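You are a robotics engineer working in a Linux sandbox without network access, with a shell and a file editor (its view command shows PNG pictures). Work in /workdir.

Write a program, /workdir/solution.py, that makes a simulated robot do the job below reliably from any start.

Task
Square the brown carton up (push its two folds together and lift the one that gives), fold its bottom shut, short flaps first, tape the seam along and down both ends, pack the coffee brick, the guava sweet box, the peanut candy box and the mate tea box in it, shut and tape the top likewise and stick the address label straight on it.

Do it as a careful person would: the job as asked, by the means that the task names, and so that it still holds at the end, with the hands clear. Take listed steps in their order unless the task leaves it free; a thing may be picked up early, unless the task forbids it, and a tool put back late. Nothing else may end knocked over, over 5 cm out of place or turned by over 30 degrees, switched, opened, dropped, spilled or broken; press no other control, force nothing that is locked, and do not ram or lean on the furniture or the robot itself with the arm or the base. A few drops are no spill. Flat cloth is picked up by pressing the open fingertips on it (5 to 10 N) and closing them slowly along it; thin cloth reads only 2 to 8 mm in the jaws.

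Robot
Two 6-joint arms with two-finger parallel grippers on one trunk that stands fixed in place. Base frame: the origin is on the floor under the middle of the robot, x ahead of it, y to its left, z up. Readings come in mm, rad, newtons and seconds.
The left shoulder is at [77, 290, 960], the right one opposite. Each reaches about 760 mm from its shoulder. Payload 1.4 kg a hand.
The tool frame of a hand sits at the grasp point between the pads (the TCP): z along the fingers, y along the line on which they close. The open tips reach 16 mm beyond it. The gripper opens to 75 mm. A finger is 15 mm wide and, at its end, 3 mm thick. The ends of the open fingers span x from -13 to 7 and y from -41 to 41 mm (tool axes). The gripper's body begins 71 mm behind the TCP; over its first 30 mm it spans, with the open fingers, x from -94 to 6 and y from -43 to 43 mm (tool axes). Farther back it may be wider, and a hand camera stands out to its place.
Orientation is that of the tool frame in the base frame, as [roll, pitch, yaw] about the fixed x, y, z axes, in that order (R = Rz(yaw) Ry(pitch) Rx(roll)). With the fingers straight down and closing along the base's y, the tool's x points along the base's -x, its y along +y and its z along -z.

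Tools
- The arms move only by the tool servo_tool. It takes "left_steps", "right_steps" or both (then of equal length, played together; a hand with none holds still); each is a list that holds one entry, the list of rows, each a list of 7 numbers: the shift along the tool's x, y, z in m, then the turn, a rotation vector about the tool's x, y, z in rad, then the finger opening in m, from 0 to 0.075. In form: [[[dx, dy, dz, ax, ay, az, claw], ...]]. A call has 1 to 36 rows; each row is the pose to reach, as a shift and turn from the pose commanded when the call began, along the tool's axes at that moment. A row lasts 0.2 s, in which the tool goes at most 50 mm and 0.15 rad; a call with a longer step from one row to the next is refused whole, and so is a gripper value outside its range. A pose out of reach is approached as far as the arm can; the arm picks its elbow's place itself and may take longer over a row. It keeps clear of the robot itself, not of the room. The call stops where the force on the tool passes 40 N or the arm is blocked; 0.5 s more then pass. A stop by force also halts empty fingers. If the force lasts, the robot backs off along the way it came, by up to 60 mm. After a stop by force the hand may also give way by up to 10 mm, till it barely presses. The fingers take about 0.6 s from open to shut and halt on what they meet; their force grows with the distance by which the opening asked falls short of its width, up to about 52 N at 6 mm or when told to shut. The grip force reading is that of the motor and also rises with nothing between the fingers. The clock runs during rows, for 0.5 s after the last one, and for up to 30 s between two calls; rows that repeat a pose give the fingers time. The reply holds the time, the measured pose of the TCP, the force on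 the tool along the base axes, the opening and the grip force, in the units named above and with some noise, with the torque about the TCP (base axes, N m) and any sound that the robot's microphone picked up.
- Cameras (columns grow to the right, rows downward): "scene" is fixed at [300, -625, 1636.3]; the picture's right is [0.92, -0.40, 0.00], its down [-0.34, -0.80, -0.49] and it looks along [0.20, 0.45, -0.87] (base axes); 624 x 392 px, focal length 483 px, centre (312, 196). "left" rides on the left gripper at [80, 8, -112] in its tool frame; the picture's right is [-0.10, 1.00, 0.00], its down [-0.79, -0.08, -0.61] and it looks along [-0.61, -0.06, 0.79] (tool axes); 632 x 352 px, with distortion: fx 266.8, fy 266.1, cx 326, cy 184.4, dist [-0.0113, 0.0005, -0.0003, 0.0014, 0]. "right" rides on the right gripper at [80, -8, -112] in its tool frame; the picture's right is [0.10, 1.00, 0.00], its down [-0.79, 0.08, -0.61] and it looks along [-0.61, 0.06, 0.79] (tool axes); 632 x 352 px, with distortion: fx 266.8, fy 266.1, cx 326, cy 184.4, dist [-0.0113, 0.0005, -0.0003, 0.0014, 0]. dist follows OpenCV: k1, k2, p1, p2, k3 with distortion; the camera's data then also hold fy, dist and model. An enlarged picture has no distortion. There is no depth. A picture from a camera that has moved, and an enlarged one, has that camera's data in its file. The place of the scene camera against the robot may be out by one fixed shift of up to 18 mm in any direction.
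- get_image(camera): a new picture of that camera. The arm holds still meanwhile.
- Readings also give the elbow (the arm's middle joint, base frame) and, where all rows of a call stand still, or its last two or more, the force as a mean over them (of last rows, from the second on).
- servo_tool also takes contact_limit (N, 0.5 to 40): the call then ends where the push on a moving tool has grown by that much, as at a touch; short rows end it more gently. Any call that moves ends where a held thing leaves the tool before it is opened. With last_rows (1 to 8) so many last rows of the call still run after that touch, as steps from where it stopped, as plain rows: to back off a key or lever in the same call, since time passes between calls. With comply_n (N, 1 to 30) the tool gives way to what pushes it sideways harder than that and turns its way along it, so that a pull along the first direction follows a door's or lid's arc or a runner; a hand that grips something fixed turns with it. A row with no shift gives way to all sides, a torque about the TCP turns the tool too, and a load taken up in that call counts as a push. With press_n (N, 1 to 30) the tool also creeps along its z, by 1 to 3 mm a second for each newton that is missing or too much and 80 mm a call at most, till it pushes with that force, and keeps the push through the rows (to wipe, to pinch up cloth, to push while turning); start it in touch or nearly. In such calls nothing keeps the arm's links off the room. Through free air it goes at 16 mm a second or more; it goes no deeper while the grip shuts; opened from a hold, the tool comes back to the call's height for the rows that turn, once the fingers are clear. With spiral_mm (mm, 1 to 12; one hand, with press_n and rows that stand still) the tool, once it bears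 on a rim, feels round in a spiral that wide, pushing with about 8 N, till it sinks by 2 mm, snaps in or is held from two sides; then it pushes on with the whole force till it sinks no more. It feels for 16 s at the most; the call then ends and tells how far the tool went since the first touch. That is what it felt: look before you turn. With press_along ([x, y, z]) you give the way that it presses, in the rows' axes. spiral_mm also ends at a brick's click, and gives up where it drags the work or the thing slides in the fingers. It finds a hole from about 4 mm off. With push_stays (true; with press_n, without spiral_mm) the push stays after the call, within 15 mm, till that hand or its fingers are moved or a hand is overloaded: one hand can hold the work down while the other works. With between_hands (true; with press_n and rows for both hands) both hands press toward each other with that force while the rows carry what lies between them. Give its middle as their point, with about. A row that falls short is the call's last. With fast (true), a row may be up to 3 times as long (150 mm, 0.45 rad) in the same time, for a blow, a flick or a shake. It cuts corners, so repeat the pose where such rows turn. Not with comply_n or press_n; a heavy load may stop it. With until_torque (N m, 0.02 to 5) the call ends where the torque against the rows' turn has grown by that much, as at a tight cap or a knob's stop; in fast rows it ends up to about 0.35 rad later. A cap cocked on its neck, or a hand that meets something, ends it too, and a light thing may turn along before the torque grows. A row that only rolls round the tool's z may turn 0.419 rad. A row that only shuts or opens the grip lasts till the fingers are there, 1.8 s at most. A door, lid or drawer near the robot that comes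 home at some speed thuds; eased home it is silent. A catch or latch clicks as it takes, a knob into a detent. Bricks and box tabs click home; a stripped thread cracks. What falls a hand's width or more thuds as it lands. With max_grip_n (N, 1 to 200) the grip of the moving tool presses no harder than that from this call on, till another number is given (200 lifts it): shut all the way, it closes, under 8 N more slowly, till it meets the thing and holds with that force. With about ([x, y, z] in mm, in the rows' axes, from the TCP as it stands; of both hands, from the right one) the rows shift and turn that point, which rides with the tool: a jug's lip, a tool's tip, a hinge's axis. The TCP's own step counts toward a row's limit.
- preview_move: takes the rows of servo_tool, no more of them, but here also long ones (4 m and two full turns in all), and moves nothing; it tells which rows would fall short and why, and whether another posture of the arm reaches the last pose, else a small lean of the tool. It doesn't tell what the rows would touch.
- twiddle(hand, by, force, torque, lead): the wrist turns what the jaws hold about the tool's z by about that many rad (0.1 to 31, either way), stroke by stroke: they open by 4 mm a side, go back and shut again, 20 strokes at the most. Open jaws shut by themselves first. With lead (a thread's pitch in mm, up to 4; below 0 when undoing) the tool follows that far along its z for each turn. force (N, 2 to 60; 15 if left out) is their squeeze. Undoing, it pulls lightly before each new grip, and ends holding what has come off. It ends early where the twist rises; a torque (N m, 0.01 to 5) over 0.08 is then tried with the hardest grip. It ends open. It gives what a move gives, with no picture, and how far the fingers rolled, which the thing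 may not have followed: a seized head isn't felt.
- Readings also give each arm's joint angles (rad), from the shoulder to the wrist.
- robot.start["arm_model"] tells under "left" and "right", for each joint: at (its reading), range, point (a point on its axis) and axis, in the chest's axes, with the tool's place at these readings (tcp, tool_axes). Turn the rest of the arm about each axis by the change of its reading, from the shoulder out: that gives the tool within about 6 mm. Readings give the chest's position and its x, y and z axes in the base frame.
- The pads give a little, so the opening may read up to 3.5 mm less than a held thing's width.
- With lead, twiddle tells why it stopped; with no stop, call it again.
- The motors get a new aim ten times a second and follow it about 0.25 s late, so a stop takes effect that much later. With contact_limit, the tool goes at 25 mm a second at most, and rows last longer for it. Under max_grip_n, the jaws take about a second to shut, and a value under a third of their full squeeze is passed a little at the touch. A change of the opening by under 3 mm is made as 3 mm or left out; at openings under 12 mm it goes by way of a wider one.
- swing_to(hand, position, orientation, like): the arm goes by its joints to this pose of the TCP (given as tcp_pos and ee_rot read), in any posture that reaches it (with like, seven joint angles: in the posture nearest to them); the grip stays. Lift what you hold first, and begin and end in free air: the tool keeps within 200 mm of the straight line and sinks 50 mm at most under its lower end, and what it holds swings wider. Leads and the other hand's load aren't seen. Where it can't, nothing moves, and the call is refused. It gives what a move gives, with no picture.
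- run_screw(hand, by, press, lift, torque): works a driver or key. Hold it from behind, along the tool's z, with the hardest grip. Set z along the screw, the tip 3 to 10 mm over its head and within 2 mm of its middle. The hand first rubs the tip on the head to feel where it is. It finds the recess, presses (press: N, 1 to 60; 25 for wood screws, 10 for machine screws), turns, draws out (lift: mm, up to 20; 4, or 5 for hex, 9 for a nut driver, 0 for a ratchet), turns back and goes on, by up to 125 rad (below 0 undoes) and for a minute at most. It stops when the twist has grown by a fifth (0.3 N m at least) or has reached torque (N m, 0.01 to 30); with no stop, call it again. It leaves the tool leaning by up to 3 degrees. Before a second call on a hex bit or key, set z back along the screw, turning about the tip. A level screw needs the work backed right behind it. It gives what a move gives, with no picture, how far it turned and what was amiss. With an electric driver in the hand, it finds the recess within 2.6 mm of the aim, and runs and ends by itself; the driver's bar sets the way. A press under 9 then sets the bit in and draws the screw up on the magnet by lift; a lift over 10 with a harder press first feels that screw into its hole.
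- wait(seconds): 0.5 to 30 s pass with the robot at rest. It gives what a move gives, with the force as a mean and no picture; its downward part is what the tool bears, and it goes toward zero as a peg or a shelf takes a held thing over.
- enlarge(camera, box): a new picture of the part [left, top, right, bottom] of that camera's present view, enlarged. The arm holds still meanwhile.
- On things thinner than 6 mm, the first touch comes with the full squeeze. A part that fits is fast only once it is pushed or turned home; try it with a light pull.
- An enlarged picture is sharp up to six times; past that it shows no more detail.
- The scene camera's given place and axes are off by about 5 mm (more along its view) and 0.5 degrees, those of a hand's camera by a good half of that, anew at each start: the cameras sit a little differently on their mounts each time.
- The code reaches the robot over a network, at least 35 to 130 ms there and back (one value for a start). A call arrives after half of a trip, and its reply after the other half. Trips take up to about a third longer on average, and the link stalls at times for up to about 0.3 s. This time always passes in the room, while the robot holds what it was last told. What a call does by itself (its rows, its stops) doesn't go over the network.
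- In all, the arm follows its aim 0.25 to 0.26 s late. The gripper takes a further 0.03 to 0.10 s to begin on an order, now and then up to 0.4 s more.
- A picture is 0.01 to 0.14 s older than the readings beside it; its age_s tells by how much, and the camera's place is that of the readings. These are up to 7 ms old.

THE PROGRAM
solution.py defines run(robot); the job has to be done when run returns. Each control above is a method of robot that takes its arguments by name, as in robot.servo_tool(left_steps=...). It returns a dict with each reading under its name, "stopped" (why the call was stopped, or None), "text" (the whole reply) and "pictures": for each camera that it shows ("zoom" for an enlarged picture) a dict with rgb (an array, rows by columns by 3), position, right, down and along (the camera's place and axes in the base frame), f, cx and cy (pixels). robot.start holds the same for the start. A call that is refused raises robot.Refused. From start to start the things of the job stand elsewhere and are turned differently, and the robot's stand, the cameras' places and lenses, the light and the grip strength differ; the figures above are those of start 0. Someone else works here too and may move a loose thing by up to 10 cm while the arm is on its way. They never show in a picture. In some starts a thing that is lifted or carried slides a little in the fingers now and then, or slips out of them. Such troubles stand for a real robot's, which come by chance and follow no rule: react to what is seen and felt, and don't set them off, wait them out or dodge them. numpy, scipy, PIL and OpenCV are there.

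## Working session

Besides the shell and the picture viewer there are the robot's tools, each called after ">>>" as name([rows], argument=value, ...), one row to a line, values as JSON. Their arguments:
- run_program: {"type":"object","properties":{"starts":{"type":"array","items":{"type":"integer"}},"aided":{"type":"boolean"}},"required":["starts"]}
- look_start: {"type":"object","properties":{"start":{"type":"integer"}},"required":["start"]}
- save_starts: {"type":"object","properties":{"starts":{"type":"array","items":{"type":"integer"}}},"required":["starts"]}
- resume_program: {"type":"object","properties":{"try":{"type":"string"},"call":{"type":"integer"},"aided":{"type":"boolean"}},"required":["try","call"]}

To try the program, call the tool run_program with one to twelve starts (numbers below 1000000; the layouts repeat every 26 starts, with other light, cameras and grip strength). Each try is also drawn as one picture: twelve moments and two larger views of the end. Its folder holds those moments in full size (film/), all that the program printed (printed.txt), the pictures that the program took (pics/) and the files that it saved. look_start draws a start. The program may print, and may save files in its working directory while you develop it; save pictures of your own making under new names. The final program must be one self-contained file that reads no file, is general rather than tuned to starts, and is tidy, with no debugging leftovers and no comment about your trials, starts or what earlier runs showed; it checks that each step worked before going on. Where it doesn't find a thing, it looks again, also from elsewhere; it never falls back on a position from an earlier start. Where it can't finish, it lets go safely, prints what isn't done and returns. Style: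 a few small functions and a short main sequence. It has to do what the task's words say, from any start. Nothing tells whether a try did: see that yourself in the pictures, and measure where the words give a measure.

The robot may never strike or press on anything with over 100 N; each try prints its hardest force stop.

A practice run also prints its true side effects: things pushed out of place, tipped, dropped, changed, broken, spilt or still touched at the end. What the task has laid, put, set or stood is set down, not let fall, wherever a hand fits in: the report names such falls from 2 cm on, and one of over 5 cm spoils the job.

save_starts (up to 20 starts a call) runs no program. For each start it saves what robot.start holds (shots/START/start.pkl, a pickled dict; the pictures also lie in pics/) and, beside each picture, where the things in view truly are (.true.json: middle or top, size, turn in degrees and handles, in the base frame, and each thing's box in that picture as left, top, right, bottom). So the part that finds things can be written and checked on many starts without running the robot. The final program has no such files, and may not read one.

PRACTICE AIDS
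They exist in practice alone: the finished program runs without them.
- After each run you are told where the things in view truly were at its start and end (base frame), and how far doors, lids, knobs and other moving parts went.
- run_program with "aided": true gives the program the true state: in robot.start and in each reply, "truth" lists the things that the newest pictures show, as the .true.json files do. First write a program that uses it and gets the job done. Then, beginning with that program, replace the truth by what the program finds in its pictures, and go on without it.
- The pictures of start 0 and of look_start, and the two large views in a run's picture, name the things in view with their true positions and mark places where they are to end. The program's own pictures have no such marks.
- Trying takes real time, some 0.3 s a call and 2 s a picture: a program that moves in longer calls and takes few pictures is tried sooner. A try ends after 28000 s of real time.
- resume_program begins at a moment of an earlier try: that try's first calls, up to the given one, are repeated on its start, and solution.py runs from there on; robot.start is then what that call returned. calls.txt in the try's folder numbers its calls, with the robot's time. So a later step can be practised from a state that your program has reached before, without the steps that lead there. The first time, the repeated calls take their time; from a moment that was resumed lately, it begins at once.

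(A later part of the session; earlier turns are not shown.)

```bash
cd /workdir && ls src tools dev && wc -l src/*.py && cat src/k_flaps.py
```

```text
dev:
__pycache__
exp_square.py
final_119.py
flap.py
h.py
job.py
kin.py
pack.py
plan.py
rig.py
runner.py
shim.py
stress.py
tape.py
turn.py

src:
a_geometry.py
b_arm.py
c_view.py
d_rig.py
e_calibrate.py
f_things.py
g_find.py
h_job.py
i_handle.py
j_square.py
k_flaps.py
l_tape.py
m_pack.py
n_label.py
z_main.py

tools:
__pycache__
anchor.py
ba.py
build.py
calb.py
calchk.py
cale.py
calm.py
caltest.py
calv.py
calx.py
camerr.py
chk.py
cl.py
cof.py
d.sh
draw.py
dry.py
drypack.py
ev.py
evg.py
evq.py
evs.py
faces.py
fitk.py
grid.py
items.py
jm.py
jm2.py
l.sh
lab.py
last.sh
lay.py
mklay.py
mont.py
one.py
ones.py
ortho.py
rect.py
s.py
s_flip.py
s_flip2.py
s_flip3.py
s_flip4.py
s_flip5.py
s_pack.py
s_pinch.py
s_survey.py
s_tape.py
s_tape2.py
s_tape3.py
s_turn.py
s_up.py
see.py
sub.py
tp.py
vis.py
   130 src/a_geometry.py
    82 src/b_arm.py
    32 src/c_view.py
   166 src/d_rig.py
   143 src/e_calibrate.py
   161 src/f_things.py
   264 src/g_find.py
   172 src/h_job.py
   159 src/i_handle.py
   145 src/j_square.py
   224 src/k_flaps.py
   134 src/l_tape.py
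   192 src/m_pack.py
    50 src/n_label.py
    37 src/z_main.py
  2091 total
# ---------------------------------------------------------------- standing the carton up, and folding its flaps

FOLD_YAW, TAPE_YAW = -88, -48


def station(job, yaw):
    """Where the carton stands to be worked on: in line with the tray, and clear of it and of the feeder."""
    edge = min(nearest_corner(job, name)[1] for name in ("tray", "feeder"))
    half = np.abs(rot(Z, yaw)[1]) @ (103.5, 78.5, 0)
    x = 430 if yaw == TAPE_YAW else np.clip(job.things["tray"].frame[0, 3] - 20, 420, 445)
    return x, min(-216, edge - half - 20), yaw


def edge_grip(along, slant, turn, out=62):
    """A pinch on a flap, in its frame; with no slant the fingers point at the hinge."""
    z = rot(Y, -slant) @ -Z
    return pose((along, -BOARD / 2, out), axes(z, np.cross(turn * Y, z)))


def pinch(job, hand, way, jaw=32):
    job.travel(hand, way[0], jaw)
    job.settle(hand)
    job.go(hand, way[1:], speed=60)
    if not 1.2 < job.grip(hand, 0, max_grip_n=200) < 8:
        raise Missed("the fingers didn't get hold of a flap")


def rest_angle(most):
    """Where a flap comes to rest that has been folded so far."""
    return 0.575 * most - 6.9


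def stand_up(job):
    """Lifts the lying carton by its uppermost flap, and sets it down with its open end up."""
    carton, obstacles, end = job.carton, job.obstacles(*SIDE, job.carton), vec(*station(job, FOLD_YAW))
    start, flap = vec(*carton.frame[:2, 3], carton.yaw()), carton.flap("far")
    frames = [carton.placed(*(end + pitch / 80 * (start - end)), pitch, 14) for pitch in (76, 60, 40, 20, 0)]

    def way(how):
        along, slant, dip = how
        tool = flap @ edge_grip(along, slant, -1)
        first = pose(tool[:3, 3], rot(carton.frame[:3, 0], -dip) @ tool[:3, :3])
        return [pose(flap[:3, :3] @ (20, -12, 45)) @ first, first] + [frame @ inv(carton.frame) @ tool for frame in frames]

    tools = way(best(list(product((40, 20, 60), (-60, -50, -70), (12, 18))), lambda how: job.ease("left", way(how), obstacles, 30), 8))
    job.park("right")
    pinch(job, "left", tools[:2])
    job.hold("left", carton)
    job.go("left", tools[2:], speed=100, spin=30)
    job.shift("left", -15 * Z, speed=40)
    job.let_go("left")
    job.grip("left", 25)
    job.go("left", job.raised("left", job.goal["left"], 50), speed=70)
    carton.frame = carton.placed(*end)


def crease(job, wall):
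    """Folds a short flap halfway by a pinch. So creased, it keeps the walls square."""
    carton, obstacles = job.carton, job.obstacles(*SIDE, job.carton)
    others = cKDTree(skin([part for part in carton.parts()[0:3] + carton.parts()[6:9]], 6))
    first = carton.angles[wall]

    def way(how, angles=(0, 0.5, 1)):
        return [carton.flap(wall, first + share * (52 - first)) @ edge_grip(*how[1:]) for share in angles]

    def ease(how):
        least = job.ease(how[0], way(how), obstacles, 5)
        return min(least, gap(job.body(how[0], way(how)[-1], 5), others) * 1.5) if least > 3 else least

    how = best(list(product(("right", "left"), (-25, 25, -10, 10), (15, -15, 30, -30), (1, -1))), ease, 10)
    hand, tools = how[0], way(how, np.linspace(0, 1, 6))
    job.park(other(hand))
    pinch(job, hand, [job.raised(hand, tools[0], 48), tools[0]])
    job.go(hand, tools[1:] + tools[4:1:-1], speed=60, spin=30)
    job.grip(hand, 20)
    job.go(hand, job.raised(hand, tools[2] @ pose(-15 * Z), 40), speed=80)
    carton.angles[wall] = rest_angle(52)


def other(hand):
    return "left" if hand == "right" else "right"


def fold_short_flaps(job, most):
    """Pushes both short flaps in at once, so that the light carton stays in its place."""
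    carton = job.carton

    def tool(hand, angle, off=7):
        toward = np.interp(angle, (20, 85), (10, 6) if hand == "left" else (165, 178)) + carton.yaw()
        spot = at(carton.flap(hand, angle), (0, -off, np.interp(angle, (60, 100), (52, 46))))
        return tip_at(spot, aim(toward, np.interp(angle, (20, 90, 140), (45, 40, 34))))

    reposition(job, FOLD_YAW)
    first, angles = carton.angles, np.linspace(carton.folded("left", "right") + 5, most, 12)
    for hand in ("right", "left"):
        job.travel(hand, job.raised(hand, tool(hand, first[hand], 26), 50), 0)
    job.move({hand: tool(hand, first[hand], 22) for hand in SIDE})
    ahead = {hand: first[hand] + (first[hand] - first[other(hand)]) / 2 for hand in SIDE}  # so pressed, it holds against the other
    job.move({hand: [tool(hand, max(angle, ahead[hand])) for angle in angles] for hand in SIDE}, speed=60, hold=1)
    job.move({hand: [tool(hand, angle) for angle in np.linspace(most, 70, 5)] + [job.raised(hand, tool(hand, 70), 75)] for hand in SIDE}, speed=80)
    carton.angles.update(left=rest_angle(most - 8), right=rest_angle(most - 8))


def by_its_end(carton, wall, angle, out=0):
    """The left hand's pinch on the left end of a long flap."""
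    k = 1 if wall == "far" else -1
    return carton.flap(wall, angle) @ edge_grip(k * (86 + out), -k * 75, -k, 56 + out / 4)


def fold_long_flap(job, wall, then_to=None):
    """Rolls a long flap in by its end, while the right hand keeps the short ones down till it covers them."""
    carton = job.carton
    first = carton.angles[wall]
    palm = carton.frame @ tip_at((-44, -18 if wall == "far" else 18, 49), aim(180, 45, 180), (-5, 0, 16))
    obstacles = job.obstacles(*SIDE, carton)
    most = best(range(96, 62, -3), lambda angle: job.ease("left", [by_its_end(carton, wall, angle)], obstacles, 5), 1.5)
    pinch(job, "left", [by_its_end(carton, wall, first, 45), by_its_end(carton, wall, first)], 36)
    if carton.folded("left", "right") < 80:
        job.travel("right", pose(95 * Z) @ palm, 0)
        job.go("right", palm, speed=60)
        job.go("left", [by_its_end(carton, wall, angle) for angle in np.linspace(first, 31, 4)], spin=30)
        job.go("right", [pose(100 * Z) @ palm, job.raised("right", pose(140 * carton.frame[:3, 0]) @ palm, 70)], speed=90)
        first = 31
    job.go("left", [by_its_end(carton, wall, angle) for angle in np.linspace(first, most, 7)], spin=30)
    flat_down = pose(by_its_end(carton, wall, 90)[:3, 3], job.goal["left"])  # where the wrist ends, the flap turns in the fingers
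    if most < 87 and gap(job.body("left", flat_down, 9), obstacles) > 4:
        job.go("left", job.leant("left", flat_down, 0, ASKEW), 9, speed=50)
    job.go("left", [by_its_end(carton, wall, angle) for angle in np.linspace(most, 42, 4)], 0, spin=30)
    carton.angles.update({wall: 40, "left": 87, "right": 87})
    if then_to is not None:
        slide(job, then_to)
    job.grip("left", 25)
    job.go("left", by_its_end(carton, wall, 42, 45))


def slide(job, place):
    """Slides the carton to a place by the flap that the left hand holds."""
    grip = inv(job.carton.frame) @ job.goal["left"]
    job.go("left", [blend(job.carton.frame, place, share) @ grip for share in (0.25, 0.5, 0.75, 1)], speed=60, spin=25)
    job.carton.frame = place


def reposition(job, yaw):
    """Sees to it that the standing carton is at its station."""
    carton, place = job.carton, job.carton.placed(*station(job, yaw))

    def act():
        way, aimed = [by_its_end(carton, "near", carton.angles["near"], out) for out in (45, 0)], place
        if carton.folded("left") < 35:  # no room at the end: the pinch comes from above, where the flap gives way
            ways = ([carton.flap(wall) @ edge_grip(k * along, -k * slant, -k, out) for out in (110, 62)]
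                    for (wall, k), along, slant in product((("far", 1), ("near", -1)), (40, 60), (50, 60)))
            obstacles = job.obstacles(*SIDE, carton)
            way = best(ways, lambda way: job.ease("left", [*way, place @ inv(carton.frame) @ way[0]], obstacles, 36), 5)
            aimed = pose(np.clip(place[0, 3] - carton.frame[0, 3], -10, 10) * X) @ place
        away = aimed @ inv(carton.frame) @ way[0]
        pinch(job, "left", way, 36)
        slide(job, aimed)
        job.grip("left", 25)
        job.go("left", away)

    persist(job, carton, lambda: near_to(carton.frame, place, 18, 7), act)


def set_upright(job):
    persist(job, job.carton, job.carton.stands, lambda: stand_up(job))


def fold_flaps(job):
    """Folds the short flaps, then the long ones, which stay ajar till they are held for the tape."""
    carton, empty = job.carton, job.carton.other_end < 45
    for wall in ("right", "left") if empty else ():
        persist(job, carton, lambda: carton.folded(wall) > 13, lambda: crease(job, wall))
    persist(job, carton, lambda: carton.folded("left", "right") > 52, lambda: fold_short_flaps(job, 142 if empty else 130))
    reposition(job, FOLD_YAW)
    persist(job, carton, lambda: carton.folded("far") > 27, lambda: fold_long_flap(job, "far"))
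    place = carton.placed(*station(job, TAPE_YAW))
    persist(job, carton, lambda: carton.folded("near") > 27, lambda: fold_long_flap(job, "near", place))
    reposition(job, TAPE_YAW)


def end_pushes(axis, pitch, push=0.0, off=0.0, share=1.0):
    """Both hands at the carton's end walls: the left turns it with open fingertips, the right is the pivot."""
    hows = {"left": (27 + pitch, 10, 0), "right": vec(60, 68, 205) + share * vec(-15, -23, -25)}
    tools = {}
    for hand, (swung, slant, roll) in hows.items():
        s = SIDE[hand]
        clear = rot(Z, min(0, -56 - heading(axis[:3, 0])) * (hand == "left"))  # of the robot's trunk
        turn = clear @ rot(X, swung) @ rot(Y, s * slant) @ axes(s * X, -Z) @ rot(Z, roll)
        tools[hand] = loaded(hand, axis @ tip_at(-s * (103.5 + off) * X, turn), s * push * axis[:3, 0])
    return tools


def together(rows):
    return {hand: [row[hand] for row in rows] for hand in SIDE}


def tip_over(job):
    """Lays the carton on its side, its taped end away from the robot."""
    carton, (x, y, yaw) = job.carton, station(job, FOLD_YAW + 3)

    def axis(frame):
        return flat(*at(frame, (0, -33, 1.5)), heading(frame[:3, 0]))

    def on_the_way(pitch, up):
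        return axis(carton.placed(x, y, yaw, pitch, up))

    start = axis(carton.frame)
    for hand, tool in end_pushes(start, 0, off=24, share=0).items():
        job.travel(hand, tool @ pose(-10 * Z), 54 if hand == "left" else 0)
    job.move(end_pushes(start, 0, off=18, share=0))
    job.move(end_pushes(start, 0, 13, share=0), speed=30)
    job.move(together([end_pushes(blend(start, on_the_way(0, 0), share), 0, 13, share=share) for share in (0.25, 0.5, 0.75, 1)]), speed=80, spin=30)
    job.move(together([end_pushes(on_the_way(pitch, 16), pitch, 13) for pitch in range(0, -91, -10)]), speed=70, spin=30)
    job.move(together([end_pushes(on_the_way(-90, -2), -90, 13), end_pushes(on_the_way(-90, 0), -90, off=25)]), speed=40)
    job.move(end_pushes(on_the_way(-90, 60), -90, off=30))
    carton.angles.update(dict.fromkeys(WALLS, 0.0), corner=90.0)
    carton.other_end, carton.solids = 90.0, []
    carton.frame = carton.placed(x, y, yaw, 90)


def turn_over(job):
    gun_at_hand(job)
    persist(job, job.carton, lambda: job.carton.other_end > 45, lambda: tip_over(job))
    set_upright(job)
```

```bash
cd /workdir && cat src/f_things.py src/h_job.py
```

```text
# ---------------------------------------------------------------- the things

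BOARD, FLAP = 3.5, 76.0
WALLS = ("near", "right", "far", "left")
GOODS = {"coffee brick": (75, 48, 40), "guava sweet box": (75, 50, 34), "peanut candy box": (72, 46, 38),
         "mate tea box": (70, 50, 40)}
ROLL, ROLLER = vec(33, 8, 29), vec(141, -50, 29)  # in the tape gun's frame
CARRIES = {"tray": GOODS, "feeder": ["label"]}
FEEDER = 75  # its height
TRAY_FLOOR = TABLE + 3.5


class Thing:
    """Solids in a frame whose origin lies in the middle of their underside."""

    at_first = pose((0, 0, TABLE + FEEDER))  # about how it lies when the job begins, once it has come to rest

    def __init__(self, name, solids, paints, weight=0.0, floor=TABLE, falls=()):
        self.name, self.solids, self.paints, self.weight, self.floor = name, solids, paints.split(), weight, floor
        self.frame, self.angles, self.seen = None, {}, None
        self.lie, self.falls, self.upset = np.eye(4), falls, False  # once upset, it may lie so turned, on these floors

    def shape(self):
        return [at(self.lie, solid) for solid in self.solids]

    def height(self):
        return max(solid[..., 2].max() for solid in self.shape())

    def resting(self, turn):
        """How it lies in its frame when it is so turned."""
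        corners = np.vstack([np.vstack(solid) for solid in self.solids]) @ turn.T
        return pose(-(corners.min(0) + corners.max(0) * (1, 1, 0)) / (2, 2, 1), turn)

    def parts(self, frame=None):
        return [at(self.frame if frame is None else frame, solid) for solid in self.shape()]

    def corners(self):
        return at(self.frame, np.vstack([solid.reshape(-1, 3) for solid in self.shape()]))

    def middle(self):
        corners = self.corners()
        return (corners.min(0) + corners.max(0)) / 2

    def yaw(self):
        return heading(self.frame[:3, 0])

    def seated(self, frame):
        return flat(*frame[:2, 3], self.floor or frame[2, 3], heading(frame[:3, 0]))

    def like(self, frame, **angles):
        """A copy that has come to rest from this frame."""
        twin = copy(self)
        twin.angles = self.angles | angles
        twin.frame = twin.seated(frame)
        return twin

    def turned(self, degrees):
        return self.like(pose(self.frame[:3, 3], rot(Z, degrees) @ self.frame[:3, :3]))

    def ranges(self):
        """The least and the most of each angle that is free."""
        return {}

    def turns(self):
        return range(0, 360, 30) if len(self.shape()) > 1 else range(-60, 91, 30)

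    def stances(self):
        """How it may lie if a step has gone wrong."""
        if not (self.upset and self.falls):
            return [self, self.seen] if self.seen else []
        twins = [copy(self) for _ in self.falls]
        for twin, (turn, floor) in zip(twins, self.falls):
            twin.lie, twin.floor = self.resting(turn), floor
        return [twin.like(self.frame) for twin in twins]


def hinge(wall, corner):
    """The frame at the upper edge of a carton's wall, inside: x along it, y inward."""
    ways = [200 * X, 150 * rot(Z, corner) @ X]
    ways += [-way for way in ways]
    k = WALLS.index(wall)
    return pose(ways[k - 1] / 2 + (47 if k % 2 else 50.5) * Z, axes(Z, ways[k]))


@lru_cache(maxsize=1000)
def panels(wall, corner, upper, lower):
    """A wall and its two flaps, at these angles."""
    half, free = (100, 100) if wall in ("near", "far") else (75, 71.5)
    frame, flap = hinge(wall, corner), block((-free, free), (-BOARD, 0), (0, FLAP))
    high = 2 * frame[2, 3]
    return [at(frame, block((-half, half), (-BOARD, 0), (-high, 0))), at(frame @ pose(turn=rot(X, -upper)), flap),
            at(frame @ pose(-high * Z, rot(Y, 180) @ rot(X, -lower)), flap)]


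class Carton(Thing):
    """Its frame lies amid the walls: x from left to right, z toward the end whose flaps are worked on."""

    at_first = pose(turn=rot(Z, -90) @ rot(X, 90))

    def __init__(self):
        super().__init__("carton", [], "card", 0.6)
        self.angles = dict.fromkeys(WALLS, 0.0) | {"corner": 2.0}  # of these flaps, and between the walls
        self.other_end = 0.0  # the angle of the other flaps

    def hinge(self, wall):
        return hinge(wall, self.angles["corner"])

    def flap(self, wall, angle=None):
        """The frame of a flap on the table: z from its hinge to its edge."""
        return self.frame @ self.hinge(wall) @ pose(turn=rot(X, -(self.angles[wall] if angle is None else angle)))

    def shape(self):
        return sum((panels(wall, self.angles["corner"], self.angles[wall], self.other_end) for wall in WALLS), []) + self.solids

    def folded(self, *walls):
        return min(self.angles[wall] for wall in walls)

    def stands(self):
        return self.frame[2, 2] > 0.7

    def seated(self, frame):
        return self.placed(*frame[:2, 3], heading(frame[:3, 0]), 0 if frame[2, 2] > 0.7 else 90)

    def ranges(self):
        flaps = dict.fromkeys(("near", "far", "left", "right") if self.stands() else (), (-25, 90))
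        return ({"corner": (45 if self.stands() else 2, 110)} if self.other_end < 45 else {}) | flaps

    def turns(self):
        return range(0, 360, 30) if self.angles["corner"] < 50 else range(-60, 91, 30)

    def stances(self):
        loose = self.seen and self.other_end < 45 and not self.stands()
        return super().stances() + [self.like(self.frame, corner=corner) for corner in (2, 18, 36, 56, 80) if loose]

    def placed(self, x, y, yaw, pitch=0.0, up=0.0):
        """Its frame on the table, or up above it; with a pitch of 90 it lies, its open end to the robot."""
        turn = rot(Z, yaw) @ rot(X, pitch)
        return pose((x, y, TABLE + up - min((solid @ turn[2]).min() for solid in self.shape())), turn)


def make_gun():
    """Roll, cap, handle, roller, steel plate, and the tape on its way to the roller and round it."""
    solids = [drum(*ROLL[:2], 55, (4, 54)), drum(*ROLL[:2], 37.5, (3, 55)), block((-152, -25), (-28, -6), (13, 45)),
              drum(*ROLLER[:2], 12.5, (4, 54)), prism([(-41, -40), (150, -55), (67, 22), (-41, 17)], (0, 1.5)),
              prism([(73, 44), (149, -42), (150, -41), (74, 45)], (5, 53)), drum(*ROLLER[:2], 13, (6, 52))]
    turns = [np.eye(3), rot(Y, -4) @ rot(X, 180)] + [rot(X, roll) @ rot(Z, dip) for roll, dip in ((90, 6.7), (-90, -21.5), (-90, 48.5))]
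    return Thing("tape gun", solids, "yellow red red black mirror yellow yellow", 5.0, falls=[(turn, TABLE) for turn in turns])


def make_box(name, paint):
    solid = block(*np.outer(GOODS[name], (-0.5, 0.5))) + GOODS[name][2] / 2 * Z
    falls = [(np.eye(3), TRAY_FLOOR), (rot(X, 90), TRAY_FLOOR), (rot(Y, 90), TRAY_FLOOR), (np.eye(3), TRAY_FLOOR + 39)]
    return Thing(name, [solid], paint, 1.5, TRAY_FLOOR, falls)


def make_things():
    things = [Carton(), make_gun(), Thing("label", [block((-50, 50), (-35, 35), (0, 0.3))], "white", floor=None),
              Thing("feeder", [block((-51, 59), (-60, 60), (0, FEEDER))], "black"),
              *map(make_box, reversed(GOODS), ("green", "yellow", "pink", "brown")),
              Thing("tray", [block((-100, 100), (-85, 85), (0, 12))], "steel")]
    return {thing.name: thing for thing in things}
# ---------------------------------------------------------------- the robot among the things

STAND = skin([block((60, 135), (-450, 450), (860, 885)), block((140, 160), (-450, 450), (740, 862))], 14)
SIGHT = unit(vec(-0.42, 0, 0.9))  # where a hand's camera sees best, in the tool's axes


class Missed(Trouble):
    """A grip or a push that failed, and may be tried again once the thing has been found anew."""

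    def __init__(self, text, thing=None):
        super().__init__(text)
        self.thing = thing


class Job(Rig):
    """The rig, with what it knows of the things on the table."""

    def __init__(self, robot):
        super().__init__(robot)
        self.things, self.clutter, self.held = make_things(), np.zeros((0, 3)), {}
        self.carton, self.gun, self.label = (self.things[name] for name in ("carton", "tape gun", "label"))
        self.last_missed = np.eye(4)  # where a thing was not seen from close by

    def play(self, ways, jaws=None, hold=0, **options):
        done = super().play(ways, jaws, hold, **options)
        for hand, (thing, grip) in list(self.held.items()):
            thing.frame = self.read(hand) @ grip
            if hand in ways and not done and "left the tool" in self.now["text"]:
                self.let_go(hand)
                raise Missed(f"the {thing.name} slipped out of the fingers", thing)
        return done

    def hold(self, hand, thing):
        self.held[hand] = (thing, inv(self.read(hand)) @ thing.frame)
        self.weight[hand] = (thing.weight, at(inv(self.read(hand)), thing.middle()))

    def let_go(self, hand):
        self.held.pop(hand, None)
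        self.weight[hand] = (0, TIP)

    def carrying(self, hand, frame):
        """The tool's pose for the held thing to lie in this frame."""
        return frame @ inv(self.held[hand][1])

    def body(self, hand, tool, jaw=None):
        """Points all over an arm and its load."""
        parts = arm_skin(hand, 5 * round((self.jaw[hand] if jaw is None else jaw) / 5))
        if hand in self.held:
            thing, grip = self.held[hand]
            parts = parts + [(6, skin(thing.parts(grip), 15))]
        return np.vstack(arm_at(hand, tool, parts))

    def clouds(self, *but):
        """Points all over each thing and arm but these."""
        loads = [thing for thing, _ in self.held.values()]
        things = [thing for thing in self.things.values() if thing not in (*but, *loads) and thing.frame is not None]
        arms = [self.body(hand, self.read(hand)) for hand in SIDE if hand not in but]
        return [STAND, self.clutter, *arms, *(skin(thing.parts()) for thing in things)]

    def obstacles(self, *but):
        return cKDTree(np.vstack(self.clouds(*but)))

    def ease(self, hand, tools, obstacles, jaw=None, enough=10.0):
        """The least of the joints' room (degrees) and half the gap to obstacles (mm) at these poses."""
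        least = min(enough, *(self.room(hand, tool) for tool in tools))
        return min(least, *(gap(self.body(hand, tool, jaw), obstacles) / 2 - 2 for tool in tools)) if least > 0 else least

    def raised(self, hand, tool, by):
        return self.leant(hand, pose(by * Z) @ tool)

    def route(self, hand, tool, jaw):
        """The stops of a way to a pose that is clear of things; only near its ends may it be as tight as they are."""
        clouds, widest, start = self.clouds(hand), max(self.jaw[hand], jaw or 0), self.goal[hand]
        obstacles, owners = cKDTree(np.vstack(clouds)), np.repeat(range(len(clouds) + 1), [*map(len, clouds), 1])
        ample = 34 if hand in self.held else 22

        def gaps(place, opening):
            """To each obstacle, and to the table."""
            body = self.body(hand, place, opening)
            distances, nearest = obstacles.query(body, distance_upper_bound=40)
            least = np.r_[np.full(len(clouds), 40), body[:, 2].min() - TABLE + 5]
            np.minimum.at(least, owners[nearest], distances)
            return least

        def needed(place):
            return np.min([least + np.interp(apart(place, end)[0], (70, 130), (0, 1)) * (ample - least) for end, least in ends], 0)

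        @lru_cache(maxsize=None)
        def leg(a, b):
            opening = self.jaw[hand] if a == 0 and b > 1 else widest
            return np.min([gaps(place, opening) - needed(place) for place in self.joint_way(hand, stops[a], stops[b], 2.5)])

        ends = [(end, np.minimum(0.9 * gaps(end, widest) - 2, ample)) for end in (start, tool)]
        stops = [start, tool, tip_at((330, 340 * SIDE[hand], 1050), aim(0, 35))]
        stops += [self.raised(hand, end @ pose(-back * Z), up) for end in (start, tool) for back, up in ((0, 70), (70, 30), (30, 160))]
        choices = [[()] + [(k,) for k in group if self.room(hand, stops[k]) > 2] for group in ((2,), (3, 4, 5), (6, 7, 8))]
        routes = [(0, *first, *middle, *last, 1) for middle, first, last in product(*choices)]
        routes.sort(key=lambda route: len(route) + max(stops[k][2, 3] for k in route) / 60)
        route = best(routes, lambda route: min(map(leg, route, route[1:])), 0)
        return [stops[k] for k in route[1:]]

    def travel(self, hand, tool, jaw=None):
        """Goes to a pose through free air."""
        for _ in range(3):
            *stops, _ = self.route(hand, tool, jaw)
            if all(self.swing(hand, stop, jaw if k else None) for k, stop in enumerate(stops)):
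                if self.swing(hand, tool, jaw, hold=2) and near_to(fk(hand, self.motors(hand)), self.sent[hand], 60, 15):
                    return
            self.forget(hand)
            self.go(hand, self.raised(hand, self.goal[hand], 40), speed=60)
        raise Missed(f"the {hand} arm was stopped on its way")

    def park(self, *hands):
        for hand in hands:
            if apart(self.goal[hand], parked(hand))[0] > 20:
                self.travel(hand, parked(hand), 75)

    def watching(self, hand, thing, turn=0):
        """A pose from which a hand's camera has a good view of a thing."""
        s, middle, obstacles, screens = SIDE[hand], thing.middle(), self.obstacles(hand), self.obstacles(*SIDE, thing)
        distance = 210 + max(norm(part - middle).max() for part in thing.parts())
        sights = [-rot(Z, s * (way + turn)) @ rot(Y, -steep) @ X for way, steep in product((115, 135, 95, 155, 180), (50, 65, 80))]
        clear = [sight for sight in sights if gap(middle - np.outer(range(45, 200, 8), sight), screens) > 12]
        tools = (tip_at(middle - distance * sight, axes(sight, rot(sight, spin) @ Z) @ axes(SIGHT, X).T, self.bracket[hand][:3, 3])
                 for sight, spin in product(clear or sights, range(0, 360, 30)))
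        return best(tools, lambda tool: self.ease(hand, [tool], obstacles, 75, 15), 15)

    def glance(self, thing, hands=SIDE):
        """Finds a thing anew from where the cameras are."""
        views = [self.photo(hand) for hand in hands] + self.scene_photos(thing)
        return fit(thing, views, self.all_but(thing))

    def all_but(self, thing):
        return [other for other in self.things.values() if other is not thing]

    def scene_photos(self, thing):
        spots = self.overview.pixels(np.vstack([np.vstack(part) for part in thing.parts()]))
        size = self.overview.free.shape[::-1]
        low, high = np.clip([spots.min(0) - 35, spots.max(0) + 35], 0, size).astype(int).tolist()
        return [self.photo("scene", low + high)] if min(np.subtract(high, low)) > 60 else []

    def look(self, thing, hands=None):
        """Finds a thing anew, with the hands drawn back to see it; if need be from elsewhere, and all over the table."""
        if not hands:
            hands = SIDE if thing is self.carton else ["left" if thing.frame[1, 3] > -150 else "right"]
            self.park(*(hand for hand in SIDE if hand not in hands))
        for turn in (0, 30, -30, 15, -15, 0):
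            expected = thing.frame
            for hand in hands:
                self.travel(hand, self.watching(hand, thing, turn), 75)
            found = self.glance(thing, hands)
            if found and apart(expected, thing.frame)[0] < 60:
                thing.upset = False
                return
            if not found and turn < 0:
                views, thing.upset = [self.photo(camera) for camera in self.mount], True
                discover(thing, likely_spots(thing, views, []), views, self.all_but(thing))
        raise Trouble(f"the {thing.name} can't be found")


def gap(points, obstacles):
    return min(obstacles.query(points, distance_upper_bound=40)[0].min(), 40)


def best(choices, score, enough=np.inf):
    """The first choice whose score is enough, or else the one with the highest."""
    scored = []
    for choice in choices:
        scored.append((score(choice), choice))
        if scored[-1][0] >= enough:
            break
    return max(scored, key=lambda pair: pair[0])[1]
```

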